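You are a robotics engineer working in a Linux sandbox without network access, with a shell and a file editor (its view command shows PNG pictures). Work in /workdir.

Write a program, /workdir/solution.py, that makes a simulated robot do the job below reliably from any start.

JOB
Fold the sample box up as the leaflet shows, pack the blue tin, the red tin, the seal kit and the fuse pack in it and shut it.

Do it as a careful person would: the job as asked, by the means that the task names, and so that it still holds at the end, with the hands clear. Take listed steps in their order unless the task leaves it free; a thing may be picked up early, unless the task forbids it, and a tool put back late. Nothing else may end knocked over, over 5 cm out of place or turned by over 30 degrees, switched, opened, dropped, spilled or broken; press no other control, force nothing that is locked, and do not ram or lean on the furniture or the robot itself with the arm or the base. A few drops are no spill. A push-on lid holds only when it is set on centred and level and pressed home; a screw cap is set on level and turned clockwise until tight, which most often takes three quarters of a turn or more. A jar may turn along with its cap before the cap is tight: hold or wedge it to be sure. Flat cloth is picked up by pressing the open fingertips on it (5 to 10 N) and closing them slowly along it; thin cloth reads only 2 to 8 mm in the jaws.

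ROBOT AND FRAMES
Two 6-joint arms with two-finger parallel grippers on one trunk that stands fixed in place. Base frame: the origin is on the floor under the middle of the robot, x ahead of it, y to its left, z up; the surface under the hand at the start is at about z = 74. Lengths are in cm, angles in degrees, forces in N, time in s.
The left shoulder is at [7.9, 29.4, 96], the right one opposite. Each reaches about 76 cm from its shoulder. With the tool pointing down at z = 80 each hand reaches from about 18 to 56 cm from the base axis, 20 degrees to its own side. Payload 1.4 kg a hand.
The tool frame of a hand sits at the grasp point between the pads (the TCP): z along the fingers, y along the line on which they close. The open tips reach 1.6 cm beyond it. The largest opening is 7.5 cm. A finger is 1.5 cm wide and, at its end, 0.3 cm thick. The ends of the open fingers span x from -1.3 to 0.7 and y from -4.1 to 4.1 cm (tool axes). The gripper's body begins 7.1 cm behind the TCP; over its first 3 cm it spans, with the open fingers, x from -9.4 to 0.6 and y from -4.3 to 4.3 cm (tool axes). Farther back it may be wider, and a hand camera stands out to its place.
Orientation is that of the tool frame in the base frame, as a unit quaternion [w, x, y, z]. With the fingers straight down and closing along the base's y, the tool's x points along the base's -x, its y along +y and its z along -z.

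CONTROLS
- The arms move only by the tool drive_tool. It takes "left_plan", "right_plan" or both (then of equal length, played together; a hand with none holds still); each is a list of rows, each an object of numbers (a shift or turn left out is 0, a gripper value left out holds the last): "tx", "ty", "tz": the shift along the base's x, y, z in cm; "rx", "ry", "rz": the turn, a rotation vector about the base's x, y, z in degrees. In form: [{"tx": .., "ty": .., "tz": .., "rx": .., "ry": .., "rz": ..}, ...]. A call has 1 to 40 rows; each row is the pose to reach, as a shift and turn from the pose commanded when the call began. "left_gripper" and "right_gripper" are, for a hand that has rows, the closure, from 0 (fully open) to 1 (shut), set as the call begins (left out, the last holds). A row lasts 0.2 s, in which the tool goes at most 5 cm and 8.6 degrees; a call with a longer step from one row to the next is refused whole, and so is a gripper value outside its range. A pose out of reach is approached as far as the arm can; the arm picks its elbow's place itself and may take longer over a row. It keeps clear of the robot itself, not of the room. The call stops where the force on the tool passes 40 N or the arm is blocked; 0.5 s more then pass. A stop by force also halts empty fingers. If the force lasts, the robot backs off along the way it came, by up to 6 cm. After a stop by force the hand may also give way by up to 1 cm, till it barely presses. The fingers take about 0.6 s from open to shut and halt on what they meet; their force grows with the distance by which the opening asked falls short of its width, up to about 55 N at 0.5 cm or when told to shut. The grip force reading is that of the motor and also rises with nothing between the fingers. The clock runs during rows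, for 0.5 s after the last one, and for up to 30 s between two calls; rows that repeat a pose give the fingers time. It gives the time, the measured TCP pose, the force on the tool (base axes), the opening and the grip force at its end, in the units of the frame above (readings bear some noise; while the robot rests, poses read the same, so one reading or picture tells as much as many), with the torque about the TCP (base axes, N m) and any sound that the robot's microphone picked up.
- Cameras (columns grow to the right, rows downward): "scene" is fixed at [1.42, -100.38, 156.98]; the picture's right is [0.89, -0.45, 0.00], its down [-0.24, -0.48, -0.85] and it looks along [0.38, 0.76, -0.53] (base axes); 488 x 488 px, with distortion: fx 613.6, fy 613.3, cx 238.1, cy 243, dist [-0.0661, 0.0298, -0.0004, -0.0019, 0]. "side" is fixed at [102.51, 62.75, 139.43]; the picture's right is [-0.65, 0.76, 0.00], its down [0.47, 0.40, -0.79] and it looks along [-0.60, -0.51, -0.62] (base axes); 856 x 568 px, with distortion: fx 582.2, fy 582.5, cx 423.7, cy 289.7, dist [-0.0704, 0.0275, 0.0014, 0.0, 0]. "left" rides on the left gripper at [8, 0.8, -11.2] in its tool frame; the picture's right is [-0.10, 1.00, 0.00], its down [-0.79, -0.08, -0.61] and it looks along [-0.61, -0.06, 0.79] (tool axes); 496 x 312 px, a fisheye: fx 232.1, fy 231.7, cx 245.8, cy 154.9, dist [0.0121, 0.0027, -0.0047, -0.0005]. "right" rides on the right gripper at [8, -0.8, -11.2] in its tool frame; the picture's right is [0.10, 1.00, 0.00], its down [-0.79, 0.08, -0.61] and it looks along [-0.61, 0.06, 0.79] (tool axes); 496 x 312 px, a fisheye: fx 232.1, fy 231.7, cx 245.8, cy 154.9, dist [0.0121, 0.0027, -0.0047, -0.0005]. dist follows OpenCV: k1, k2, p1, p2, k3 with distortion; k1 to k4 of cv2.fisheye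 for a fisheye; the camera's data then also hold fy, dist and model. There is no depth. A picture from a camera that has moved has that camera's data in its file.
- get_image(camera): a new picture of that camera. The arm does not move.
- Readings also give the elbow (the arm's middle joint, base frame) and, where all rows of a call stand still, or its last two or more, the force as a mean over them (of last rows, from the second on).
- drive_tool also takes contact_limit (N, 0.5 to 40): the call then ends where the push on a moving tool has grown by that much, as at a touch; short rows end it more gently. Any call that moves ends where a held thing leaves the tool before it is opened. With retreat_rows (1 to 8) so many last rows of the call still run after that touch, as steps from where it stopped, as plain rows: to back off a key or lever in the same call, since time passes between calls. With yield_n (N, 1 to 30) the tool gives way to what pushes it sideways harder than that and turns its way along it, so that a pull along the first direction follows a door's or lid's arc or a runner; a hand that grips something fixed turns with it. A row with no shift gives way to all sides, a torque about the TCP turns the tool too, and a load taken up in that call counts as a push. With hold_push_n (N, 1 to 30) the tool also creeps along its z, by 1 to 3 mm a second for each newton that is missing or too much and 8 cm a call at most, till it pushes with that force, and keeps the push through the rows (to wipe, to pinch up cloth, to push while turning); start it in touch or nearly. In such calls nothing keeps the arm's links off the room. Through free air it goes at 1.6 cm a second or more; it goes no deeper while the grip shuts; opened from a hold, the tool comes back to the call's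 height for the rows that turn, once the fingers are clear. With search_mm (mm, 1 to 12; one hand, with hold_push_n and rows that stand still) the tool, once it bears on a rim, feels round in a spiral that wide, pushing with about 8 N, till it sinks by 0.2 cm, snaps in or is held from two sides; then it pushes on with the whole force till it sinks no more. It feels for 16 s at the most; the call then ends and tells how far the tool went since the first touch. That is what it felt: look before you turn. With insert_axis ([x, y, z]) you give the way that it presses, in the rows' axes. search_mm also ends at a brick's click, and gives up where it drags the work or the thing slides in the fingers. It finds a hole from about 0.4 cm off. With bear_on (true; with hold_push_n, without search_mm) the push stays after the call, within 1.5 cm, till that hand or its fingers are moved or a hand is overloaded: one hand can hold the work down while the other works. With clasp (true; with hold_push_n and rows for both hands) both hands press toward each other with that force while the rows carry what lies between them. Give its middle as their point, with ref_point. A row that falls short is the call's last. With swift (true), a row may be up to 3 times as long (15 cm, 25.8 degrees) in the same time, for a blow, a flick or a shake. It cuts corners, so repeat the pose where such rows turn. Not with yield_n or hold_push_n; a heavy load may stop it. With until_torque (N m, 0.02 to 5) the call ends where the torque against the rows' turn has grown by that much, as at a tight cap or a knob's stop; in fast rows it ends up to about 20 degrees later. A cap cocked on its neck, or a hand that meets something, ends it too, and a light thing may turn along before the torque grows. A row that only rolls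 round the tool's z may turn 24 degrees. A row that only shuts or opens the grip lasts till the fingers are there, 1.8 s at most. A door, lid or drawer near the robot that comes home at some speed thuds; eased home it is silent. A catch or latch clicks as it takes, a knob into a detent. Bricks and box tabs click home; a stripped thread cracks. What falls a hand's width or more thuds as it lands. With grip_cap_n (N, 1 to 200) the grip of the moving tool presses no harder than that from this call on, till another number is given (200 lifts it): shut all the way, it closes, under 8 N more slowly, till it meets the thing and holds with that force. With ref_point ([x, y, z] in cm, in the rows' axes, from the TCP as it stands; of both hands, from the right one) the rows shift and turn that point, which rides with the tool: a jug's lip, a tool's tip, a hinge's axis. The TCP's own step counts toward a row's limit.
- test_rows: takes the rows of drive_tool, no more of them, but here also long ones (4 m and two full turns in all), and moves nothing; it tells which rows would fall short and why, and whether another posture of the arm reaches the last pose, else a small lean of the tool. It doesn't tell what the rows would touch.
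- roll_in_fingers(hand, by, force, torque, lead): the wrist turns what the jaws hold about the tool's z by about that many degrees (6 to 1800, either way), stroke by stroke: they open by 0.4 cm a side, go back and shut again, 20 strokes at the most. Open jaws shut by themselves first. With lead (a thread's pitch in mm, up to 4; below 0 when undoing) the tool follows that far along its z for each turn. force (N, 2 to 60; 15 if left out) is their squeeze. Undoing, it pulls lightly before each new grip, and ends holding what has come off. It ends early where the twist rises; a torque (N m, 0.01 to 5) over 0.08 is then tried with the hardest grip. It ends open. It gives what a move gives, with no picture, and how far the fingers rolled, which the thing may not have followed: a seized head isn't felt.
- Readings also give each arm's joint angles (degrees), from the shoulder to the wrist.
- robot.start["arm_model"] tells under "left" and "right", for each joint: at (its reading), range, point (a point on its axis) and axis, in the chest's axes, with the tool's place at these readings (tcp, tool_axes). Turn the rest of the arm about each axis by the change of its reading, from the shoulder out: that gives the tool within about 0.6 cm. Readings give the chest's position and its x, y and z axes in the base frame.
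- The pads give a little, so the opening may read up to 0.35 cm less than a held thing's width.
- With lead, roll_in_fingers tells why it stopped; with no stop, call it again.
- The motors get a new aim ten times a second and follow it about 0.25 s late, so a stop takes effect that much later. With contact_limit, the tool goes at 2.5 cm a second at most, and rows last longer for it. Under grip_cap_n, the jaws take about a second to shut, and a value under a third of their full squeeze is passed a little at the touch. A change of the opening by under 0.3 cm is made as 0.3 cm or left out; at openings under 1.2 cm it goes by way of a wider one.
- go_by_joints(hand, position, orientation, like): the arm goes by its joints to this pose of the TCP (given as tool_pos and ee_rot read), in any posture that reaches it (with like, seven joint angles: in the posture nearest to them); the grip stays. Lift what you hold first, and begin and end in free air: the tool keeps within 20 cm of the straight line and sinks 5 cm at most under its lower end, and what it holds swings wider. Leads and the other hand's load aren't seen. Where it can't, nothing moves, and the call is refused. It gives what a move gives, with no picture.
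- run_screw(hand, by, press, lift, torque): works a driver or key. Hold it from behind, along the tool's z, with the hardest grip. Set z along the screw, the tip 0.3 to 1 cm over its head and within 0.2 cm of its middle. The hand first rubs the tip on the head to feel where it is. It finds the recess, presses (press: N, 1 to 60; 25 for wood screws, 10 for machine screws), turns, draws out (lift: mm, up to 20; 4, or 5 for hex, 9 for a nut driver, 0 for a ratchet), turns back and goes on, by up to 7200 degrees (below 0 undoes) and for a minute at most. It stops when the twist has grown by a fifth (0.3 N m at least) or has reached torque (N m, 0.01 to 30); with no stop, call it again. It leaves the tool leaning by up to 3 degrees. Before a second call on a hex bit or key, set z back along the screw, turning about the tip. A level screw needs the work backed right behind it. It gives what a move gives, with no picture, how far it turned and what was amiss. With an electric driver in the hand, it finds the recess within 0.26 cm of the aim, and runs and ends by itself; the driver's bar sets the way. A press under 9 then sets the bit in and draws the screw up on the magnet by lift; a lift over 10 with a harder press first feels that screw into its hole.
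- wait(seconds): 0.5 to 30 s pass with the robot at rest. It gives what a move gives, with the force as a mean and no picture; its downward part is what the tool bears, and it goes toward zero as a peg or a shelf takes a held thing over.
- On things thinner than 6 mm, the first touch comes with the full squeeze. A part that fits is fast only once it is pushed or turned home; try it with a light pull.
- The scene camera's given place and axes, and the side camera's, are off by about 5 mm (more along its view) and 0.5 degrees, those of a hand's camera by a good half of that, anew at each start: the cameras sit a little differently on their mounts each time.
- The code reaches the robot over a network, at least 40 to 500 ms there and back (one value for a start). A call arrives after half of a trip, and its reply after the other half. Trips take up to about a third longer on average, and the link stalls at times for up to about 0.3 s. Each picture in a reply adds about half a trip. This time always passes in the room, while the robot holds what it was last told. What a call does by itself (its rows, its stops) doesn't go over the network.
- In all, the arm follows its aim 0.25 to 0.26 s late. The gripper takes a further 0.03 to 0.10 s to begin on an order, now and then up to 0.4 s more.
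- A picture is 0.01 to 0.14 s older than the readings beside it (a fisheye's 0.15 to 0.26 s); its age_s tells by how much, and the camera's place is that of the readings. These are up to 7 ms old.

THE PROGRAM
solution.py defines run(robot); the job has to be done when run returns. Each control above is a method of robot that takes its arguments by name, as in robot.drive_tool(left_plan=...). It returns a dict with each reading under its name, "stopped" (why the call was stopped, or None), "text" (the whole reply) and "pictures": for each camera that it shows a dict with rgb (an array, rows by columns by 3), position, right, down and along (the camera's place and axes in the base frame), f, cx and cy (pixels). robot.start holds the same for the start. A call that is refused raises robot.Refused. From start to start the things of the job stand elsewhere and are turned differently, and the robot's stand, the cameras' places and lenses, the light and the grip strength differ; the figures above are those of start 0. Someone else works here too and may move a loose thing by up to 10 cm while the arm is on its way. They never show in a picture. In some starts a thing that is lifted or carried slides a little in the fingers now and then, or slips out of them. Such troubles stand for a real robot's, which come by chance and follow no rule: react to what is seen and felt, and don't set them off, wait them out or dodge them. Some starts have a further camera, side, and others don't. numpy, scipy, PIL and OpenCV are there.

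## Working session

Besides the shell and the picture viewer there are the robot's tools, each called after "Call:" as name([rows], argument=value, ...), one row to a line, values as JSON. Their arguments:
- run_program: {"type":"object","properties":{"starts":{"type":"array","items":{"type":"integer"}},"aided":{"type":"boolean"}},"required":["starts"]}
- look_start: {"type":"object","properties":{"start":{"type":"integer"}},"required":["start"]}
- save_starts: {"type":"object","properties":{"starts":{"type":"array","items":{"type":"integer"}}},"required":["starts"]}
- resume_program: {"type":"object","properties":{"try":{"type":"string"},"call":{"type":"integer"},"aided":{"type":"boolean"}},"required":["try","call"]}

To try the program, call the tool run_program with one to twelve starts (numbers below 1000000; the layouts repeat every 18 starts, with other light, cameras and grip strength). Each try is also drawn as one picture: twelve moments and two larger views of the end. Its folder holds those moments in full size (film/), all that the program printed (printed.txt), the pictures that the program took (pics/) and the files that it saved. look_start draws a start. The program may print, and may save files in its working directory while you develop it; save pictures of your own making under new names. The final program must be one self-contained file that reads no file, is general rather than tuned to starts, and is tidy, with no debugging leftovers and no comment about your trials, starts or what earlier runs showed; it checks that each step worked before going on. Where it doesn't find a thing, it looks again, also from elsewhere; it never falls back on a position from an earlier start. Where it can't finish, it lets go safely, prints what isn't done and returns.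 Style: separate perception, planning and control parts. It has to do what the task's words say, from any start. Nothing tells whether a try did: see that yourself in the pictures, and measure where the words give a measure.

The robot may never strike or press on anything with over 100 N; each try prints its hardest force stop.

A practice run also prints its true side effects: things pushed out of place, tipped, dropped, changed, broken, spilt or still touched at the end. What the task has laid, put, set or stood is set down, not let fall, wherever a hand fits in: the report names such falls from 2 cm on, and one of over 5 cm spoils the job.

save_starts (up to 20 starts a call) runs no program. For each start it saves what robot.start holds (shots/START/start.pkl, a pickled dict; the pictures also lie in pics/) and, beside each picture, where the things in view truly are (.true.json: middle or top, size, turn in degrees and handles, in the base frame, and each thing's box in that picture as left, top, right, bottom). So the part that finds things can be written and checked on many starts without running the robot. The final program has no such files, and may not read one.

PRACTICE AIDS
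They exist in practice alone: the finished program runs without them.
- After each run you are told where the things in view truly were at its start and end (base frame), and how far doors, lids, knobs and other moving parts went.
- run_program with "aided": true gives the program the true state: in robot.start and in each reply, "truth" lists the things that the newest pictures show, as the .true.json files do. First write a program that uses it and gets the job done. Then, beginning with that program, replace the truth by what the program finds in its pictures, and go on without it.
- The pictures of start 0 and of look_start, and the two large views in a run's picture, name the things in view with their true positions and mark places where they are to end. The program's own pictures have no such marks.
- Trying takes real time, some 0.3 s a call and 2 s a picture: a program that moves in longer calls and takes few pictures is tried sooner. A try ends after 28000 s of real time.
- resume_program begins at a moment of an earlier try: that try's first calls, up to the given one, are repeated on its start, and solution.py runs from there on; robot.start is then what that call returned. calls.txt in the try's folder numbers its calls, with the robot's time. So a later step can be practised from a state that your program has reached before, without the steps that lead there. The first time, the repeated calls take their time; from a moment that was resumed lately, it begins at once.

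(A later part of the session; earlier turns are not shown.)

```bash
cd /workdir; cat src/3_planning.py
```

```text
# =============================================================================
# Planning
# =============================================================================

TIP = vec(0.6, 0, 1.6)
OPEN = 7.5
DOWN = np.diag([-1.0, 1, -1])
BEAM_FRONT, BEAM_TOP = 16.0, 100.0

# Balls (x, y, z, radius in tool axes) that make up a finger, from its pad, and the rest of a hand.
FINGER_BALLS = np.array([(0.2, 0.2, 1.2, 0.4), (-1, 0.2, 0.6, 0.4), (0, 0.4, -1, 0.7), (-3, 0.3, -1, 0.6),
                         (-5, 0.4, -2.7, 0.7), (-7, 0.4, -4.2, 0.7), (-9, 0.4, -5.6, 0.8), (0, 0.5, -3.5, 1),
                         (-3, 0.3, -4.5, 1.4)])
HAND_BALLS = np.array([(x, y, -8.3, 2.2) for x in (-1.5, -7.3) for y in (-5, 0, 5)] +
                      [(-4.4, 0, -12, 4.5), (-4.4, 0, -17, 4.5), (7.3, 0, -11.5, 2.5), (3, 0, -11, 2)])


class Way(namedtuple('Way', 'position axes force torque', defaults=(NONE, NONE))):
    """A pose of a hand, with the force and the torque that it is to exert there."""

    @property
    def tip(self):
        return self.position + self.axes @ TIP

    def shifted(self, by):
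        return self._replace(position=self.position + by)

    def backed(self, by):
        """This pose drawn back along the fingers, exerting nothing."""
        return Way(self.position - self.axes[:, 2] * by, self.axes)

    def toward(self, other, share):
        axes = turn(turn_of(other.axes @ self.axes.T) * share) @ self.axes
        tip, force, torque = (a + (b - a) * share for a, b in
                              ((self.tip, other.tip), (self.force, other.force), (self.torque, other.torque)))
        return Way(tip - axes @ TIP, axes, force, torque)


def tool_axes(along, camera):
    along = unit(along)
    across = unit(camera - along * (camera @ along))
    return np.stack([across, np.cross(along, across), along], 1)


def aim(box, tip, along, camera, finger=NONE, push=NONE, twist=NONE):
    """A way given in box axes. finger leads from between the fingertips to the one that is meant."""
    frame = box.frame()[0]
    axes, tip, force = tool_axes(frame @ along, frame @ camera), box.world(tip), frame @ push
    position = tip - axes @ TIP - frame @ finger
    return Way(position, axes, force, np.cross((tip - position) / 100, force) + box.mirror * frame @ twist)


def astride(box, v, z, slant=0, finger=0, push=(0, 0), u=-1.5):
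    """A hand that closes along V, its fingers leaning toward the lid by slant.

    (u, v, z) is the place of the fingertip that lies by finger toward the lid from the middle.
    """
    rock = turn(U * slant)
    return aim(box, vec(u, v, z), rock @ -Z, -U, rock @ V * finger, vec(0, *push))


def crease_moment(angle, length):
    return 0.0006 * length * (8 + 0.38 * angle)


# --- the arms ----------------------------------------------------------------

Posture = namedtuple('Posture', 'position axes joints spindles')


class Chain:
    """Kinematics of an arm with soft joints, which stand a little off their readings."""

    STIFFNESS = np.radians([80, 80, 80, 10, 10, 10])
    GIVE = vec(0, 0.08, 0, 0.85, 0.4, 0)
    WEIGHTS = 9.81 * vec(0, 1.47, 0.98, 0.47, 0.4, 0.7)

    def __init__(self, start, hand):
        model = start['arm_model'][hand]
        chest, origin = np.array(start['chest axes'], float).T, vec(*start['chest position'])
        used = norm(np.array(model['axis'], float)) > 0.5
        self.rest, self.limits = np.array(model['at'])[used], np.array(model['range'])[used]
        self.joints = np.array(model['point'])[used] @ chest.T + origin
        self.spindles = unit(np.array(model['axis'])[used] @ chest.T)
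        self.position, self.axes = chest @ model['tcp'] + origin, turn(turn_of(chest @ np.array(model['tool_axes']).T))
        self.offsets = np.zeros(6)
        joints = self.joints
        self.heading = atan(*(joints[1] - joints[0])[1::-1])
        ahead = vec(cos(self.heading), sin(self.heading), 0)
        wrist = joints[5] + self.spindles[5] * ((joints[4] - joints[5]) @ self.spindles[5])
        links = np.diff([joints[1], joints[2], joints[3], wrist], axis=0)
        self.wrist, self.lengths = self.axes.T @ (wrist - self.position), norm(links)
        self.slopes = (atan(links @ ahead, links[:, 2]) + [180, 0, 0]) % 360 - [180, 0, 0]
        self.shoulder = (joints[1] - joints[0]) @ ahead

    def posture(self, angles):
        axes, shift, joints, spindles = np.eye(3), NONE, [], []
        for joint, spindle, change in zip(self.joints, self.spindles, angles - self.rest):
            joints.append(axes @ joint + shift)
            spindles.append(axes @ spindle)
            axes = axes @ turn(spindle * change)
            shift = joints[-1] - axes @ joint
        return Posture(axes @ self.position + shift, axes @ self.axes, np.array(joints), np.array(spindles))

    def way(self, angles):
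        return Way(*self.posture(angles)[:2])

    def solve(self, way):
        """Joint angles for a pose, and by how much the arm is too short for it."""
        def between(a, b, about):
            return atan(np.linalg.det([a, b, about]), a @ b)

        wrist = way.position + way.axes @ self.wrist - self.joints[0]
        heading = atan(wrist[1], wrist[0])
        ahead = vec(cos(heading), sin(heading), 0)
        upper, fore, short = self.lengths
        last = atan(way.axes[:, 2] @ ahead, way.axes[2, 2]) % 360
        out = wrist @ ahead - self.shoulder - short * sin(last)
        up = wrist[2] + self.joints[0, 2] - self.joints[1, 2] - short * cos(last)
        span = np.hypot(out, up)
        bend = np.degrees(np.arccos(np.clip((span ** 2 - upper ** 2 - fore ** 2) / (2 * upper * fore), -1, 1)))
        first = atan(out, up) - atan(fore * sin(bend), upper + fore * cos(bend))
        pitches = np.diff(vec(first, first + bend, last) - self.slopes, prepend=0)
        swing, spindles = wrap(heading - self.heading) * self.spindles[0, 2], self.spindles
        left = (turn(spindles[0] * swing) @ turn(spindles[1] * pitches.sum())).T @ way.axes @ self.axes.T
        angles = self.rest + vec(swing, *pitches, between(spindles[5], left @ spindles[5], spindles[4]),
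                                 between(left.T @ spindles[4], spindles[4], spindles[5]))
        angles[5] = wrap(angles[5])
        return angles, max(0, span - upper - fore)

    def torques(self, angles, way):
        """The torques that the arm's weight puts on the joints, and those that the way's push takes."""
        position, axes, joints, spindles = self.posture(angles)
        middles = np.vstack([joints[0], (joints[1:4] + joints[2:5]) / 2, joints[5], position + axes @ (-4.4, 0, -9.5)])
        arms = np.triu(np.ones((6, 6)))[..., None] * (middles - joints[:, None]) * self.WEIGHTS[:, None] / 100
        weight = (np.cross(arms.sum(1), -Z) * spindles).sum(1)
        return weight, ((np.cross((position - joints) / 100, way.force) + way.torque) * spindles).sum(1)

    def actual(self, read, exerting=Way(NONE, DOWN)):
        """Where the hand truly is when it reads as this pose."""
        angles = self.solve(read)[0]
        weight, push = self.torques(angles, exerting)
        return self.way(angles + self.offsets + self.GIVE * (weight - push))

    def drive(self, way):
        """The motor angles at a way, those to command for its push, and the arm's shortfall."""
        angles, shortfall = self.solve(way)
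        weight, push = self.torques(angles, way)
        motors = angles - self.offsets - self.GIVE * (weight - push)
        return motors, motors + push / self.STIFFNESS, shortfall

    def leeway(self, angles):
        return min((angles - self.limits[:, 0]).min(), (self.limits[:, 1] - angles).min(), angles[2] - 12)

    def margin(self, way):
        """How many degrees the arm has to spare for a way; below zero it can't be reached."""
        motors, command, shortfall = self.drive(way)
        rest, lead = self.way(motors), self.way(command)
        strain = min(12.4 - norm(lead.position - rest.position), 22 - norm(turn_of(lead.axes @ rest.axes.T)))
        return min(self.leeway(motors), self.leeway(command), 3 * beam_clearance(hand_balls(lead, OPEN)),
                   10 * strain) - 100 * shortfall

    def balls(self, angles, gap, load=0):
        posture = self.posture(angles)
        elbow, wrist, knuckle = posture.joints[2:5]
        links = np.vstack([np.linspace(elbow, wrist, 5), knuckle])
        return np.vstack([hand_balls(posture, gap, load), np.c_[links, np.full(6, 5.0)]])


def hand_balls(way, gap, load=0):
    """The balls of a hand in the base frame; load is the radius of a thing that it holds."""
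    finger = FINGER_BALLS + (0, gap / 2, 0, 0)
    held = [(-0.5 + (load - 1) * cos(a), (load - 1) * sin(a), 1, 1.1) for a in range(0, 360, 45) if load]
    balls = np.vstack([finger, finger * (1, -1, 1, 1), HAND_BALLS, np.reshape(held, (-1, 4))])
    return np.c_[balls[:, :3] @ way.axes.T + way.position, balls[:, 3]]


def beam_clearance(balls):
    """How far the balls stay from the beam that carries the arms."""
    return np.maximum(balls[:, 0] - balls[:, 3] - BEAM_FRONT, balls[:, 2] - balls[:, 3] - BEAM_TOP).min()


class Room:
    """What an arm has to keep clear of: points, the balls of the other arm, the table and the beam."""

    def __init__(self, points, other):
        self.tree, self.other = cKDTree(points), other

    def around(self, balls):
        apart = norm(balls[:, None, :3] - self.other[:, :3]) - balls[:, 3:] - self.other[:, 3]
        return min((self.tree.query(balls[:, :3])[0] - balls[:, 3]).min(), apart.min() - 2, beam_clearance(balls) + 1)

    def clearance(self, balls):
        return min(self.around(balls), (balls[:, 2] - balls[:, 3]).min() - TABLE)


def routes(chain, start, goal, room, gap, load=0):
    """Lists of ways that lead from start to goal with room to spare, the shortest first."""
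    def clearance(angles):
        return min(room.clearance(chain.balls(angles, gap, load)), chain.leeway(angles) / 2)

    def clear(angles):
        position = chain.way(angles).position
        needed = min(2.5, *(spare + 0.25 * norm(position - end.position) for spare, end in zip(spares, (start, goal))))
        return clearance(angles) > needed - 0.4

    def leg(a, b):
        return np.linspace(stops[a], stops[b], int(abs((stops[a] - stops[b]) * pace).max() / 3) + 2)[1:]

    def passable(a, b):
        if (a, b) not in known:
            known[a, b] = all(clear(angles) for angles in leg(a, b)[::-1])
        return known[a, b]

    def ways(path):
        return [chain.way(angles) for a, b in zip(path, path[1:]) for angles in leg(a, b)][:-1] + [goal]

    pace, known = vec(1.3, 1.3, 1, 0.7, 0.7, 0.5), {}
    stops = [chain.solve(start)[0], chain.solve(goal)[0]]
    spares = [clearance(angles) for angles in stops]
    if passable(0, 1):
        yield ways([0, 1])
    chance = np.random.default_rng(0)
    vias = [way for end in (start, goal) for by in (4, 9) for way in (end.backed(by), end.shifted(Z * by))]
    for share in np.clip(chance.uniform(-0.4, 1.4, 160), 0, 1):
        way = chain.way(stops[0] + (stops[1] - stops[0]) * share)
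        vias.append(Way(way.position + chance.normal(Z * 4, (7, 9, 5)), turn(chance.normal(0, 10, 3)) @ way.axes))
    stops += [angles for angles, shortfall in map(chain.solve, vias) if not shortfall and clear(angles)][:70]
    length = norm((np.array(stops)[:, None] - stops) * pace) + 8
    between = range(2, len(stops))
    paths = [(0, a, 1) for a in between] + [(0, a, b, 1) for a in between for b in between if a != b]
    for path in sorted(paths, key=lambda path: sum(length[a, b] for a, b in zip(path, path[1:]))):
        if passable(0, path[1]) and passable(path[-2], 1) and passable(*path[1:3]):
            yield ways(path)


Sighting = namedtuple('Sighting', 'read camera fit mount')


def camera_move(read, actual, mount, camera):
    """Shift and turn from a hand camera's given pose to its true one."""
    position = actual.position + actual.axes @ (read.axes.T @ (camera - read.position) + mount[:3])
    return np.r_[position - camera, turn_of(actual.axes @ turn(mount[3:]) @ read.axes.T)]


def fit_arms(chains, sightings, blank):
    """Joint offsets and camera mounts that explain both hands' views of the blank, and where it truly lies."""
    def misses(state):
        spin, middle, out = turn(Z * state[2]), blank.world(NONE), [state[:3] / 0.5]
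        for chain, seen, own in zip(chains, sightings, state[3:].reshape(2, 12)):
            chain.offsets = own[:6]
            out += [own[:6] / (0.6, 1, 1, 2, 2, 1.5), (own[6:9] - np.median([s.mount for s in seen], 0)) / 0.07, own[9:] / 0.3]
            for s in seen:
                model, move = camera_move(s.read, chain.actual(s.read), own[6:], s.camera), s.fit.moves
                place = middle + spin @ (s.camera + move[:3] - middle) + vec(*state[:2], 0)
                miss = np.r_[s.camera + model[:3] - place, turn_of(turn(model[3:]) @ (spin @ turn(move[3:])).T)]
                doubt = 0.5 * np.linalg.inv(s.fit.information) + np.diag(np.repeat((0.07, 0.12), 3) ** 2)
                out.append(np.linalg.solve(np.linalg.cholesky(doubt), miss))
        return np.concatenate(out)

    chains = [copy.copy(chain) for chain in chains]
    state = least_squares(misses, np.zeros(27), loss='soft_l1', f_scale=2, max_nfev=25).x
    blank = blank.but({name: blank[name] + change for name, change in zip(('x', 'y', 'yaw'), state)})
    return state[3:].reshape(2, 2, 6), blank, np.sqrt(np.mean(misses(state) ** 2))


# --- the box -----------------------------------------------------------------

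# Places (x, y, yaw) of the box at which the hands can do each part of the folding.
FOR_NEAR_SIDE, FOR_FAR_SIDE, FOR_FRONT = (40.8, -4, 0), (34.5, -4, -5), (35.6, -4, -5)
FOR_LID, FOR_WINGS, FOR_PACKING = (38, -7, 5), (41.5, -8, 21), (38, -5, 3)

Edge = namedtuple('Edge', 'crease outward width camera pitches sideways')
EDGES = {'far side': Edge((HALF_WIDTH, -5), U, 4.93, -V, (10, -5), 3),
         'near side': Edge((-HALF_WIDTH, -5), -U, 4.93, -V, (15, 15), 3)}


class Bite:
    """Raising a panel off the table: one finger pins the card behind the crease, the other draws the panel up."""

    PRESS = 24

    def __init__(self, box, edge, angle):
        self.box, self.edge, self.pitch = box, edge, edge.pitches[int(angle > 7)]
        self.steep = angle > 24
        self.span = 7.1 if self.steep else 6.65
        self.depth = min(5.7, self.span - edge.width * cos(angle if self.steep else max(0, angle - 8)))

    def way(self, rock=-2, gap=OPEN, height=0, press=0, moment=0, out=0):
        edge, hinge = self.edge, np.cross(self.edge.outward, Z)
        rocked = turn(hinge * rock)
        return aim(self.box, vec(*edge.crease, CARD + height) - edge.outward * (self.depth - out),
                   rocked @ lean(self.pitch, -edge.camera), rocked @ edge.camera, -rocked @ edge.outward * gap / 2,
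                   -(Z + edge.outward * edge.sideways / self.PRESS) * press, hinge * moment)

    def rocked(self, rock, gap):
        return self.way(rock, gap, press=self.PRESS, moment=min(0.2, rock * 0.015))

    def gap(self, rock, angle):
        """The opening at which the tip of the drawing finger holds the panel at an angle."""
        return (self.depth * sin(angle) + CARD) / sin(angle - rock)


def slope(angle):
    """The directions along a panel that rises toward the lid by an angle, and out of its inner face."""
    return vec(0, cos(angle), sin(angle)), vec(0, -sin(angle), cos(angle))


def behind_front(angle, radius):
    """The place (v, z) and the push of a fingertip that holds the front flap up at an angle."""
    return (-HALF_DEPTH - radius * cos(angle) - 0.25 * sin(angle), CARD / 2 + radius * sin(angle) - 0.25 * cos(angle),
            vec(sin(angle), cos(angle) / 2) * 28 / radius)


def on_roll(front, fold, radius):
    """The place (v, z) and the push of a fingertip that folds the top over by an angle, with the front wall at another."""
    along, inward = vec(-cos(front + fold), sin(front + fold)), vec(sin(front + fold), cos(front + fold))
    hinge = vec(-HALF_DEPTH - WALL * cos(front), CARD / 2 + WALL * sin(front))
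    return (*(hinge + along * radius - inward * 0.45), (inward - 0.2 * along) * 30 / radius)


def on_lid(back, lid, along, off=0):
    """A point of the lid's outer face, for these slopes of the back wall and of the lid."""
    hinge = vec(0, HALF_DEPTH, CARD / 2) + slope(back)[0] * WALL
    return hinge + slope(lid)[0] * along - slope(lid)[1] * (CARD / 2 + off)


def slide_path(box, goal):
    """Places on the way of a slide, which keeps to the robot's side of the straight line."""
    lead = 2 if goal['x'] < box['x'] else 1
    return [box.but({name: box[name] + (goal[name] - box[name]) * min(1, share * (lead if name == 'x' else 1))
                     for name in ('x', 'y', 'yaw')}) for share in np.linspace(0, 1, 5)]


def swept_cells(box):
    """The cells of the table that the box and the fingers pass over during the folding."""
    def patch(box, near, far):
        return box.world([(-4, near, 0), (6, near, 0), (6, far, 0), (-4, far, 0)])

    tray = box.but(dict.fromkeys([name for name in CREASES if 'side' in name or 'ear' in name] + ['front', 'top', 'inner'], 90))
    boxes = slide_path(box, box.placed(*FOR_NEAR_SIDE)) + [box.placed(*FOR_FAR_SIDE), tray.placed(*FOR_LID)]
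    outlines = [outline for b in boxes + [tray.placed(*FOR_WINGS).but(back=30)] for outline in b.outlines()]
    outlines += [patch(box.placed(*FOR_FRONT), -25, -19), patch(box.placed(*FOR_LID), 35, 42)]
    return cells_under(outlines)


# --- the things --------------------------------------------------------------

Grip = namedtuple('Grip', 'name arm heading slant width gap')


def holding_way(foot, heading, slant=0):
    """The hand that holds a thing, its camera toward heading and its fingers leaning the other way by slant."""
    camera = vec(cos(heading), sin(heading), 0)
    axes = tool_axes(lean(slant, -camera), camera)
    return Way(foot + camera * (1.1 - slant / 30) + Z * 0.35 - axes @ TIP, axes)


def grips(thing, arms):
    """The ways of taking a thing, the safest first."""
    kind = thing.kind
    sides = [(0, kind.width), (180, kind.width)]
    if not kind.round and kind.length < OPEN - 1:
        sides += [(90, kind.length), (270, kind.length)]
    options = [(slant + 2 * abs(askew) * (not kind.round) + 10 * (width > kind.width),
                Grip(thing['name'], arm, thing['yaw'] + side + askew, slant, width,
                     width + 1.3 if thing.in_tray else OPEN))
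               for arm in arms for slant in (0, 14, 28, 40) for side, width in sides
               for askew in (range(0, 180, 15) if kind.round else (0, -13, 13, -25, 25))]
    return sorted(options, key=lambda option: option[0])


def usable(arm, way, room, gap):
    """How much room and reach an arm has to spare for setting down or taking up at a way."""
    reach = min(arm.chain.margin(way), arm.chain.margin(way.backed(6))) / 4
    if reach < 0.5:
        return min(reach, 0)
    balls = [arm.chain.balls(arm.chain.solve(w)[0], gap) for w in (way, way.backed(3), way.backed(6))]
    return min(reach, *(room.around(b) + 0.5 for b in balls))


def slots(box, thing, others, arm):
    """Free places for a thing in the box, as (foot, heading), those on the arm's own side first."""
    places = []
    for row in (arm.side * box.mirror, -arm.side * box.mirror):
        v = 7.7 - thing.kind.length / 2 if row > 0 else thing.kind.length / 2 - 6.4
        toward = box.frame()[0] @ V * row
        places += [(box.world(vec(u, v, CARD)), atan(toward[1], toward[0])) for u in (4.3, -4.3)]
    return [place for place in places if all(norm(other.foot - place[0]) > 5 for other in others)]


def lies_well(thing, box):
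    """Whether a thing in the tray leaves room for the wings and the flap of the lid."""
    u, v, _ = box.local(thing.corners()).T
    return abs(u).max() < 8.5 and v.min() > -7.5 and v.max() < 9.5


def free_spots(thing, others, free, shoulder):
    """Places on free cells of the table that an arm reaches with ease, the nearest to the thing first."""
    cells, spare = GRID[::4, ::4], distance_to(~free)[::4, ::4]
    reach = norm(cells[..., :2] - shoulder[:2])
    good = (spare > thing.radius + 3) & (reach > 25) & (reach < 47) & (cells[..., 0] > 27)
    for other in others:
        good &= norm(cells - other.foot) > thing.radius + other.radius + 4.5
    return sorted(cells[good], key=lambda cell: norm(cell - thing.foot))
```

```bash
cd /workdir; cat src/4_control.py
```

```text
# =============================================================================
# Control
# =============================================================================

Row = namedtuple('Row', 'command way')


class Arm:
    """One arm: it goes by ways, and makes their pushes by leading the soft joints."""

    def __init__(self, rig, hand):
        self.rig, self.hand, self.side = rig, hand, 1 if hand == 'left' else -1
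        self.chain, self.mount = Chain(rig.reply, hand), np.zeros(6)
        self.command = self.way = self.read()
        self.holding, self.bracing, self.trim = None, False, NONE

    @property
    def gap(self):
        return self.rig.reply[self.hand + '_finger_gap']

    def read(self):
        w, x, y, z = self.rig.reply[self.hand + '_ee_rot']
        return Way(vec(*self.rig.reply[self.hand + '_tool_pos']), Rotation.from_quat((x, y, z, w)).as_matrix())

    def pose(self):
        return self.chain.actual(self.read(), self.way)

    def balls(self):
        return self.chain.balls(self.chain.solve(self.pose())[0], self.gap)

    def anchor(self, command):
        """Command a pose outright. Rows count from the commanded pose, which a stop leaves in doubt."""
        x, y, z, w = Rotation.from_matrix(command.axes).as_quat().tolist()
        try:
            self.rig.note(self.rig.robot.go_by_joints(hand=self.hand, position=command.position.tolist(), orientation=[w, x, y, z],
                                                      like=self.rig.reply[self.hand + '_joint angles']))
        except self.rig.robot.Refused:
            pass
        self.command = command

    def resync(self):
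        self.anchor(self.read())
        self.way = self.chain.actual(self.command)

    def astray(self):
        read = self.read()
        return norm(read.position - self.command.position) > 1.1 or norm(turn_of(read.axes @ self.command.axes.T)) > 2

    def reaches(self, *ways, margin=2):
        return all(self.chain.margin(way) > margin for way in ways)

    def rows(self, ways, step=4.0, spin=7.5):
        def command(way):
            _, angles, shortfall = self.chain.drive(way)
            return (Way(*way[:2]) if shortfall else self.chain.way(angles)).shifted(self.trim)

        def count(a, b, step, spin):
            return max(1, int(np.ceil(max(norm(b.position - a.position) / step, norm(turn_of(b.axes @ a.axes.T)) / spin))))

        rows = [Row(self.command, self.way)]
        for goal in ways:
            first = rows[-1]
            for share in np.linspace(0, 1, count(first.command, command(goal), step, spin) + 1)[1:]:
                way, last = first.way.toward(goal, share), rows[-1].command
                target = command(way)
                parts = count(last, target, 4.7, 8.3)
                rows += [Row(last.toward(target, (part + 1) / parts), way) for part in range(parts)]
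        return rows[1:]

    def plan(self, rows):
        steps, spin = [], NONE
        for row in rows:
            short = turn_of(row.command.axes @ self.command.axes.T)
            spin = min(short, short - 360 * unit(short), key=lambda other: norm(other - spin))
            steps.append(np.r_[row.command.position - self.command.position, spin])
        return {self.hand + '_plan': [dict(zip(('tx', 'ty', 'tz', 'rx', 'ry', 'rz'), step.tolist())) for step in steps]}

    def move(self, *ways, gap=None, cap=None, step=4.0, spin=7.5):
        self.rig.play({self: self.rows(ways, step, spin)}, gap, cap)

    def grip(self, gap, rows=1, cap=None):
        self.rig.play({self: [Row(self.command, self.way)] * rows}, gap, cap)

    def settle(self):
        """Make up for sag and friction in free air. The correction is kept until the hand travels on."""
        for _ in range(3):
            lag = self.way.tip - self.pose().tip
            if norm(lag) < 0.25:
                break
            self.trim = np.clip(self.trim + lag, -1.2, 1.2)
            self.move(self.way)

    def allows(self, rows):
        """Whether the robot would go through these rows without falling short."""
        every = len(rows) // 40 + 1
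        return 'short by' not in self.rig.robot.test_rows(**self.plan(rows[::-every][::-1]))['text']


class Rig:
    """The robot, with its latest readings and what it has heard."""

    def __init__(self, robot):
        self.robot, self.reply, self.clicks = robot, robot.start, 0
        self.arms = [Arm(self, hand) for hand in ('right', 'left')]

    def listen(self, reply):
        self.clicks += sum(line.count('click') for line in reply['text'].splitlines() if line.startswith('heard'))
        return reply

    def note(self, reply):
        self.reply = self.listen(reply)

    def wait(self, seconds):
        self.note(self.robot.wait(seconds=seconds))

    def picture(self, camera):
        return self.listen(self.robot.get_image(camera=camera))['pictures'][camera]

    def play(self, plans, gap=None, cap=None):
        """Go through the rows of one or both arms. Card that slides in the fingers doesn't end the move."""
        while any(plans.values()):
            length = min(20, max(map(len, plans.values())))
            played = {arm: (rows + length * [rows[-1] if rows else Row(arm.command, arm.way)])[:length]
                      for arm, rows in plans.items()}
            call = {} if cap is None else {'grip_cap_n': cap}
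            for arm, rows in played.items():
                call.update(arm.plan(rows))
                if gap is not None:
                    call[arm.hand + '_gripper'] = float(np.clip(1 - gap / OPEN, 0, 1))
            self.note(self.robot.drive_tool(**call))
            stopped, text = self.reply['stopped'], self.reply['text']
            for arm, rows in played.items():
                if stopped or f'{arm.hand} hand out of reach' in text:
                    arm.resync()
                else:
                    arm.command, arm.way = rows[-1]
            if 'left the tool' in (stopped or '') and not any(arm.holding for arm in plans):
                done = int(re.search(r'stopped in row (\d+)', text)[1])
                plans = {arm: arm.rows([row.way for row in rows[done:] or played[arm][-1:]]) for arm, rows in plans.items()}
            elif stopped or 'out of reach' in text:
                raise Trouble(f'a move was cut short ({stopped or "out of reach"})')
            else:
                plans = {arm: rows[length:] for arm, rows in plans.items()}


class Workplace:
    """What is known of the box, the things and the table, with the looking and travelling that rest on it."""

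    def __init__(self, robot):
        self.rig = Rig(robot)
        self.arms = self.rig.arms
        self.fixed = {name: np.zeros(6) for name in ('scene', 'side') if name in robot.start['pictures']}
        self.box, self.things, self.packed = None, {}, []
        self.top, self.edge, self.furniture = None, None, np.full((1, 3), 999.0)

    @property
    def front(self):
        """The arm on the side of the front wall."""
        return self.arms[bool(self.box) and self.box.mirror < 0]

    @property
    def back(self):
        return self.other(self.front)

    def other(self, arm):
        return self.arms[arm is self.arms[0]]

    def expect(self, changes):
        self.box = self.box.but(changes)

    def view(self, camera, slack=(0.4, 0.4)):
        """A new view from an arm or from a fixed camera."""
        if camera in self.fixed:
            return View(self.rig.picture(camera), slack).moved(self.fixed[camera])
        view = View(self.rig.picture(camera.hand), slack)
        return view.moved(camera_move(camera.read(), camera.pose(), camera.mount, view.position))

    def look(self, *arms, creases=None):
        """Find the box anew, and the angles of the creases that are in doubt. The first arm's view decides where it is."""
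        slack = 0.08 if any(arm.bracing for arm in self.arms) else 1.5
        spread = {'x': slack, 'y': slack, 'yaw': 2 * slack, **(creases or {})}
        cameras, views = [*arms, *self.fixed], []
        for camera in cameras:
            views.append(self.view(camera, (0.4, 0.4) if views else (0.1, 0.25)))
            if creases and len(views) < min(3, len(cameras)):
                continue
            fit = fit_box(self.box, views, spread)
            if fit.support > 0.6 and max(fit.doubt['x'], fit.doubt['y']) < 0.4:
                break
        else:
            guesses = [self.box.but(x=self.box['x'] + x, y=self.box['y'] + y) for x in (-6, 0, 6) for y in (-6, 0, 6)]
            guess = max((search_box(guess, views, {'x': 8, 'y': 8, 'yaw': 15}) for guess in guesses),
                        key=lambda guess: overlap(guess, views))
            fit = max(fit, fit_box(guess, views, {**spread, 'x': 1.5, 'y': 1.5, 'yaw': 3}), key=lambda fit: fit.support)
            if fit.support < 0.35:
                raise Trouble('the box is not seen as it should be')
        self.box = fit.box
        return fit

    def room(self, arm, without=None):
        held = arm.holding and arm.holding.name
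        points = [self.furniture] + ([self.box.surface()] if self.box else [])
        points += [thing.corners() for name, thing in self.things.items() if name not in (without, held)]
        return Room(np.vstack(points), self.other(arm).balls())

    def travel(self, arm, goal, gap=None, cap=None):
        """Take a hand through free air to a pose."""
        load, arm.trim = self.things[arm.holding.name].radius if arm.holding else 0, NONE
        found = routes(arm.chain, arm.pose(), goal, self.room(arm), max(arm.gap, gap or 0), load)
        for route, _ in zip(found, range(8)):
            rows = arm.rows(route + [goal])
            if len(rows) < 5 or arm.allows(rows):
                self.rig.play({arm: rows}, gap, cap)
                if arm.astray():
                    arm.anchor(arm.command)
                return
        raise Trouble(f'the {arm.hand} hand finds no free way')

    def approach(self, arm, way_for, gap=None, cap=None, helpers=(), **look):
        """Travel to a pose that goes with the box and look from there; follow the box if it has been moved."""
        for _ in range(4):
            before = self.box
            self.travel(arm, way_for(before), gap, cap)
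            self.look(arm, *helpers, **look)
            if self.box.distance(before) < 2.5:
                return
        raise Trouble('the box does not keep its place')

    def park(self, arm):
        rest = Way(vec(31, 38 * arm.side, 95), DOWN)
        if norm(arm.way.position - rest.position) > 1 or arm.gap < 7:
            self.travel(arm, rest, OPEN)
```

```bash
cd /workdir; sed -n 1,420p src/5_steps.py
```

```text
# =============================================================================
# The job
# =============================================================================
# --- getting to know the place -----------------------------------------------

# Poses for looking at the blank: shift from its base in x and to the arm's side, height, yaw, roll and pitch.
LOOKOUTS = ((-1, 6, 90, -10, 0, 0), (0, 4, 88, -80, -15, 0), (2, 5, 86, 10, -20, 0), (4, 2, 90, -30, 0, -15),
            (0, -2, 87, 15, 12, 5))


def locate_blank(place):
    for arm in place.arms:
        place.park(arm)
    views = [place.view(name, (0.6, 0.5)) for name in place.fixed] + [place.view(arm, (1, 3)) for arm in place.arms]
    fit = find_blank(views)
    if fit.support < 0.4:
        raise Trouble('the flat box is not found')
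    place.box = fit.box


def sight_blank(place, arm):
    """An arm's views of the flat blank from several poses."""
    box, sightings = place.box, []
    for x, y, z, yaw, roll, pitch in LOOKOUTS:
        axes = turn(vec(roll * arm.side, pitch, 0)) @ turn(Z * yaw * arm.side) @ DOWN
        wanted = Way(vec(min(box['x'], 42) + x, box['y'] + 6 * box.mirror + y * arm.side, z), axes)
        ways = [wanted.toward(Way(vec(38, 18 * arm.side, 87), axes), share) for share in np.linspace(0, 1, 12)]
        place.travel(arm, next((way for way in ways if arm.reaches(way, margin=6)), ways[-1]), OPEN)
        view = View(place.rig.picture(arm.hand), (1, 3))
        fit = fit_camera(box, view)
        if fit.support > 0.6:
            sightings.append(Sighting(arm.read(), view.position, fit, fit_mount(view, *arm.read()[:2])))
    place.park(arm)
    if len(sightings) < 3:
        raise Trouble(f'the {arm.hand} hand does not see the flat box well')
    return sightings


def calibrate(place):
    """Find the blank, and learn from it how far the arms and the cameras are off."""
    locate_blank(place)
    sightings = [sight_blank(place, arm) for arm in place.arms]
    errors, place.box, misfit = fit_arms([arm.chain for arm in place.arms], sightings, place.box)
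    if misfit > 2.5:
        raise Trouble('the views of the flat box do not agree')
    for arm, (offsets, mount) in zip(place.arms, errors):
        arm.chain.offsets, arm.mount = offsets, mount
        arm.way = arm.chain.actual(arm.command)
    views = [View(place.rig.picture(name), (0.6, 0.5)) for name in place.fixed]
    place.fixed = dict(zip(place.fixed, refine_box(place.box, views, {}).moves))


def sweep_views(place):
    """Views of the whole table."""
    views = []
    for arm in place.arms:
        place.travel(arm, Way(vec(42, 36 * arm.side, 93), tool_axes(lean(22, X), -X)), OPEN)
        views.append(place.view(arm))
        place.park(arm)
        views.append(place.view(arm))
    return views + [place.view(name) for name in place.fixed]


def take_stock(place):
    views = sweep_views(place)
    found = {name: find_thing(name, views, place.box) for name in THINGS}
    place.things = {name: thing for name, thing in found.items() if thing}
    place.top, place.edge = find_table(views, place.box, place.things.values())
    place.furniture = np.vstack([place.furniture[:1], find_furniture(place.top)])


# --- moving the things -------------------------------------------------------

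def look_into_tray(place, name):
    """Find a thing in the tray from above, or give None."""
    arm = place.back
    place.park(place.front)
    place.approach(arm, lambda box: aim(box, vec(0, 1, 12), -Z, V), OPEN)
    thing = find_packed(name, place.view(arm), place.box)
    place.park(arm)
    return thing


def find_again(place, name):
    """Look for a thing in the tray, if that is made, and all over the table."""
    place.things.pop(name, None)
    thing = place.box['front'] > 80 and look_into_tray(place, name) or find_thing(name, sweep_views(place), place.box)
    if thing is None:
        raise Trouble(f'the {name} is not found')
    place.things[name] = thing


def look_closely(place, arm, name):
    """Find a thing from a hand that hovers over where it was; tells whether it is still there."""
    before, view = place.things[name], place.view(arm)
    thing = find_packed(name, view, place.box) if before.in_tray else find_thing(name, [view], place.box, near=before)
    if thing is None:
        find_again(place, name)
        return False
    place.things[name] = thing = thing.but(yaw=before['yaw'] + wrap(2 * (thing['yaw'] - before['yaw'])) / 2)
    return norm(thing.foot - before.foot) < 2 and (thing.kind.round or abs(thing['yaw'] - before['yaw']) < 15)


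def choose_grip(place, name, upright=False):
    thing, best = place.things[name], None
    rooms = {arm: place.room(arm, without=name) for arm in place.arms}
    for cost, grip in grips(thing, sorted(place.arms, key=lambda arm: -arm.side * thing['y'])[:1]):
        if (upright and cost) or (best and cost > best[0]):
            break
        spare = usable(grip.arm, holding_way(thing.foot, grip.heading, grip.slant), rooms[grip.arm], grip.gap)
        if spare > 0.5 and (best is None or cost + 3 * max(0, 4 - spare) < best[0]):
            best = cost + 3 * max(0, 4 - spare), grip


def pick(place, name, upright=False):
    """Take a thing up. Gives the grip, or None if no grip of the kind asked for reaches it."""
    for _ in range(5):
        if name not in place.things:
            find_again(place, name)
        grip, before = choose_grip(place, name, upright), place.things[name]
        if grip is None:
            return None
        arm = grip.arm
        place.travel(arm, holding_way(before.foot, grip.heading, grip.slant).backed(6), OPEN, 14)
        if not look_closely(place, arm, name):
            continue
        thing = place.things[name]
        grip = grip._replace(heading=grip.heading + (0 if thing.kind.round else thing['yaw'] - before['yaw']))
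        way = holding_way(thing.foot, grip.heading, grip.slant)
        arm.move(way.backed(3), way, gap=grip.gap, step=1.5)
        arm.grip(0, rows=6, cap=14)
        if abs(arm.gap - grip.width) < 0.7:
            arm.holding = grip
            arm.move(way.shifted(Z * 2), way.backed(4).shifted(Z * 2), step=2)
            return grip
        arm.grip(grip.gap)
        arm.move(way.backed(6))
    raise Trouble(f'the {name} cannot be taken')


def set_down(place, arm, foot, heading):
    grip = arm.holding
    way, thing = holding_way(foot, heading, grip.slant), place.things[grip.name]
    arm.move(way.shifted(Z * 1.5), step=2)
    arm.move(way.shifted(-Z * 0.4), step=0.6)
    arm.grip(min(OPEN, arm.gap + 1.2), rows=3)
    arm.holding = None
    place.things[grip.name] = thing.but(x=foot[0], y=foot[1], z=foot[2], yaw=thing['yaw'] + heading - grip.heading)
    arm.move(way.backed(3), way.backed(7), step=2)


def set_aside(place, arm, taken):
    """Set what an arm holds down on a spot that is easy to reach and lies outside the cells that are taken."""
    grip, shoulder, room = arm.holding, arm.chain.joints[0], place.room(arm)
    thing = place.things[grip.name]
    others = [other for other in place.things.values() if other is not thing]
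    for foot in free_spots(thing, others, place.top & (taken == 0), shoulder):
        heading = grip.heading + atan(*(foot - shoulder)[1::-1]) - atan(*(thing.foot - shoulder)[1::-1])
        way = holding_way(foot, heading, grip.slant)
        if usable(arm, way, room, OPEN) > 1.5:
            place.travel(arm, way.shifted(Z * 4))
            return set_down(place, arm, foot, heading)
    raise Trouble(f'there is no room for the {grip.name}')


def put_aside(place, name, taken):
    grip = pick(place, name)
    if grip is None:
        raise Trouble(f'the {name} is out of reach')
    set_aside(place, grip.arm, taken)


def make_room(place):
    """Move the things aside that lie where the box is folded."""
    swept = swept_cells(place.box)
    for name, thing in list(place.things.items()):
        if sample(distance_to(swept), on_grid(thing.corners())).min() < 2:
            put_aside(place, name, swept)
    for arm in place.arms:
        place.park(arm)


def lay_in_tray(place, arm):
    thing = place.things[arm.holding.name]
    others = [place.things[name] for name in place.packed]

    def slot(box):
        for foot, heading in slots(box, thing, others, arm):
            if arm.reaches(holding_way(foot, heading), holding_way(foot, heading).shifted(Z * 7)):
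                return foot, heading
        raise Trouble(f'no place in the box is free for the {arm.holding.name}')

    place.approach(arm, lambda box: holding_way(*slot(box)).shifted(Z * 7))
    arm.move(holding_way(*slot(place.box)).shifted(Z * 7))
    set_down(place, arm, *slot(place.box))


def pack(place, name):
    for _ in range(3):
        grip = pick(place, name, upright=True)
        if grip is None and place.things[name].in_tray:
            break
        if grip is None:
            put_aside(place, name, cells_under(place.box.outlines()))
            continue
        lay_in_tray(place, grip.arm)
        look_closely(place, grip.arm, name)
        place.park(grip.arm)
        if place.things[name].in_tray and lies_well(place.things[name], place.box):
            break
    if not place.things[name].in_tray:
        raise Trouble(f'the {name} does not lie in the box')
    place.packed.append(name)


# --- folding -----------------------------------------------------------------

def slide_blank(place, station):
    """Slide the box to a place, under two hands that press on its base and on its lid."""
    arms = {place.front: (-6, 20), place.back: (22, -20)}
    goal = place.box.placed(*station)

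    def way(box, arm, z, press=0, pull=NONE):
        v, slant = arms[arm]
        tip, push = goal.local(box.world(vec(along[arm], v, z))), pull @ goal.frame()[0] - Z * press
        return aim(goal, tip, lean(slant, V), -U, push=push)

    def both(ways_for, step):
        place.rig.play({arm: arm.rows(ways_for(arm), step) for arm in arms})

    def pulling(arm, path):
        pulls = [6 * unit(way(b, arm, 0).position - way(a, arm, 0).position) for a, b in zip(path, path[1:])]
        return [way(box, arm, CARD, 12, pull) for box, pull in zip(path, pulls[:1] + pulls)]

    for _ in range(5):
        if place.box.distance(goal) < 1.4:
            return
        farthest = -1.5 if place.box['far front ear'] > 30 else 1 if place.box['far side'] > 20 else 7
        along = {arm: np.clip(38 - (place.box.world(V * v)[0] + goal.world(V * v)[0]) / 2, -7, farthest)
                 for arm, (v, _) in arms.items()}
        place.travel(place.back, way(place.box, place.back, 7), 0, 15)
        place.approach(place.front, lambda box: way(box, place.front, 7), 0, 15, helpers=[place.back])
        if norm(place.back.way.tip - way(place.box, place.back, 7).tip) > 3:
            continue
        path = slide_path(place.box, goal)
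        both(lambda arm: [way(path[0], arm, 1.5), way(path[0], arm, CARD, 12)], 2)
        ways = {arm: pulling(arm, path) for arm in arms}
        ends = {arm: arm.pose().tip + ways[arm][-1].tip - ways[arm][0].tip for arm in arms}
        count = int(place.box.distance(goal) / 3) + 2
        place.rig.play({arm: arm.rows([a.toward(b, (i + 1) / count) for a, b in zip([arm.way] + ways[arm], ways[arm])
                                       for i in range(count)]) for arm in arms})
        for _ in range(3):
            lags = {arm: (ends[arm] - arm.pose().tip) * (1, 1, 0) for arm in arms}
            if max(map(norm, lags.values())) > 0.3:
                both(lambda arm: [arm.way.shifted(lags[arm] / max(1, norm(lags[arm]) / 1.5))], 0.5)
        both(lambda arm: [way(goal, arm, CARD, 6), way(goal, arm, 3), way(goal, arm, 7)], 2)
        place.box = goal
        place.look(place.front, place.back)
    if place.box.distance(goal) > 2.5:
        raise Trouble('the box does not slide to its place')


def bite(place, edge, angle, peak=0):
    """Raise a panel further, and if it stands high enough fold it over as far as peak, so that its crease takes a set.

    Tells whether the fingers got as far as that.
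    """
    arm, plan = place.front, Bite(place.box, edge, angle)
    rock = next((rock for rock in range(26 if angle < 8 else 40, 14, -2)
                 if arm.reaches(plan.rocked(rock, 6 - 2 * plan.steep), plan.rocked(rock, 3), margin=3 if edge.outward @ U > 0 else 9)), 16)
    out, over = float(angle > 12), False
    arm.move(plan.way(height=6, out=out), plan.way(height=1.2, out=out), gap=OPEN, step=2.5)
    arm.move(plan.way(height=0.7, out=out), plan.way(height=0.5), plan.way(),
             plan.way(press=plan.PRESS, moment=-0.5 if angle < 8 else -0.2), step=1.5)
    try:
        if not plan.steep:
            arm.grip(plan.span - 1, cap=10)
        for r in np.linspace(0, rock, 5)[1:]:
            gap = max(plan.gap(r, 90 + r), arm.gap - (1.1 if plan.steep else 0.45))
            arm.move(plan.rocked(r, gap + 0.15), gap=gap, cap=13 if plan.steep else 10, spin=5.5)
        over = plan.steep and arm.gap < plan.gap(rock, 90 + rock) + 0.9
        while over and arm.gap > plan.gap(rock, peak) + 0.15:
            before, gap = arm.gap, max(plan.gap(rock, peak), arm.gap - 0.7)
            arm.move(*2 * [plan.rocked(rock, gap)], gap=min(gap, before - 0.3), cap=22)
            if before - arm.gap < 0.15:
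                break
    except Trouble:
        arm.move(plan.rocked(rock, arm.gap))
    place.rig.wait(4)
    arm.move(plan.way(10, press=3), gap=OPEN)
    arm.move(plan.way(height=2), plan.way(height=8))
    return over


def brace_way(box, v, toward, z=CARD, press=0, slant=25):
    """Shut fingers that hold the box down, with the hand leaning out of the other's way."""
    return aim(box, vec(0, v, z), lean(slant, toward), -toward, push=-Z * press)


def brace(place, arm, v, toward, press, slant=25):
    if arm.bracing:
        return
    before = place.box
    place.approach(arm, lambda box: brace_way(box, v, toward, 8, 0, slant), 0, 15)
    if place.box.distance(before) < 1.3:
        place.box = before
    arm.move(brace_way(place.box, v, toward, 1.2, 0, slant), brace_way(place.box, v, toward, CARD, press, slant), step=2)
    arm.bracing = True


def unbrace(arm):
    arm.bracing = False
    arm.move(arm.pose(), arm.pose().shifted(Z * 8))


def raise_side(place, side):
    name, ears = side + ' side', [f'{side} {end} ear' for end in ENDS]
    station, creases, folds = FOR_FAR_SIDE, doubts(8, name), 0
    if side == 'near':
        overhanging = place.edge + 16.3 > FOR_NEAR_SIDE[0]
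        station = (place.edge + 13, *FOR_NEAR_SIDE[1:]) if overhanging else FOR_NEAR_SIDE
    for count in range(12):
        if place.box.distance(place.box.placed(*station)) > (3 if count else 1.4):
            slide_blank(place, station)
        watch = brace_way(place.box.placed(*station), 22, -V, 13)
        if norm(place.back.way.tip - watch.tip) > 1:
            place.travel(place.back, watch, 0, 15)
        place.approach(place.front, lambda box: Bite(box, EDGES[name], box[name]).way(height=8), OPEN,
                       helpers=[place.back], creases=creases)
        angle = place.box[name]
        folds += angle > 66
        if angle > 84 - min(folds, 6):
            return
        if bite(place, EDGES[name], angle, 146 + 5 * max(1, folds)):
            place.expect({name: max(angle, 70)})
            creases = {name: 35, **doubts(18, *ears)}
        else:
            place.expect({name: angle + 13})
            creases = doubts(22, name)
    raise Trouble(f'the {name} does not stay up')


def fold_ear(place, arm, side, end):
    name, inward, out = f'{side} {end} ear', -U * SIDES[side], V * ENDS[end]

    def way(box, angle, height=0, off=0, moment=0, least=-90):
        along, facing = (out * cos(a) + inward * sin(a) for a in (angle, max(angle, least)))
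        tip = out * EAR_CREASE - inward * (HALF_WIDTH + off) + along * (5.2 if side == 'far' else 3.7) + Z * (3 + height)
        return aim(box, tip, -Z, facing * SIDES[side], twist=np.cross(out, inward) * moment)

    def first(box):
        """The least angle at which the wrist can line the fingers up with the ear."""
        return next((a for a in box[name] + np.arange(0, 60, 3) if arm.reaches(way(box, a), way(box, a, 5), margin=4)), 40)

    def over(box, height):
        return way(box, box[name], height, 3 * cos(box[side + ' side']), least=first(box))

    place.approach(arm, lambda box: over(box, 5), 5, creases=doubts(10, name))
    box, angle = place.box, first(place.box)
    arm.move(over(box, 3), over(box, 0), step=1.5)
    arm.settle()
    arm.move(over(box, 0).toward(way(box, angle), 0.5), way(box, angle), gap=1.5, cap=30)
    arm.grip(0)
    if not 0.08 < arm.gap < 0.7:
        raise Trouble(f'the {name} is not between the fingers')
    arm.move(*[way(box, a, moment=0.08) for a in (20, 45, 75, 105, 135, 161, 161) if a > angle])
    arm.move(way(box, 125), way(box, 88))
    held = arm.gap > 0.08
    arm.grip(2.5)
    arm.move(way(box, 88, 5))
    place.expect({name: 82})
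    place.look(arm, place.other(arm), creases=doubts(25, name))
    if not held or place.box[name] < 30:
        raise Trouble(f'the {name} does not stay in')
    place.expect({name: 82})


def fold_ears(place, end):
    arm, holder = (place.front, place.back)[::-ENDS[end]]
    if place.box.distance(place.box.placed(*FOR_FRONT)) > 2.5:
        slide_blank(place, FOR_FRONT)
    place.travel(arm, brace_way(place.box, 20 * ENDS[end], -V * ENDS[end], 11))
    brace(place, holder, -16.5 * ENDS[end], V * ENDS[end], 15)
    for side in SIDES:
        if place.box[f'{side} {end} ear'] < 70:
            fold_ear(place, arm, side, end)
    unbrace(holder)


def raise_front(place):
    """Lift the box by its near side to get a finger under the front flap, and push the front wall up."""
    arm, holder = place.front, place.back

    def holding(box, z, push=NONE):
        return aim(box, vec(-HALF_WIDTH - 2.5 * cos(box['near side']), 6, z), -Z, V, push=push)

    def under(v, z, push=(0, 0)):
        return astride(place.box, v, z, 45, -2.8, push, u=-0.5)

    if place.box.distance(place.box.placed(*FOR_FRONT)) > 2.5:
        slide_blank(place, FOR_FRONT)
    place.travel(arm, under(-23, 9), 5.6)
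    place.approach(holder, lambda box: holding(box, 8), 4.5, helpers=[arm])
    holder.move(holding(place.box, 7), holding(place.box, 2), step=2)
    holder.grip(0, rows=3, cap=50)
    if not 0.08 < holder.gap < 0.7:
        raise Trouble('the near side is not between the fingers')
    holder.move(holding(place.box, 4.8))
    arm.move(under(-23, 4), under(-21.5, 0.5), under(-17.8, 0.5), step=2)
    holder.move(holding(place.box, 2, vec(0, -3, -12)), step=1.5)
    arm.move(under(*behind_front(15, 8.7)), under(*behind_front(30, 8.3)), step=1)
    arm.move(*[under(*behind_front(angle, radius)) for angle, radius in ((50, 6.8), (70, 6), (91, 6))], step=1.5)
    place.rig.wait(3)
    arm.move(under(*behind_front(60, 6)), under(-15.5, 4), under(-21, 9.5))
    holder.move(holding(place.box, 2), gap=3)
    holder.move(holding(place.box, 8))
    place.expect({'front': 50})
    place.look(holder, arm, creases=doubts(14, 'front'))
    if place.box['front'] < 35:
```

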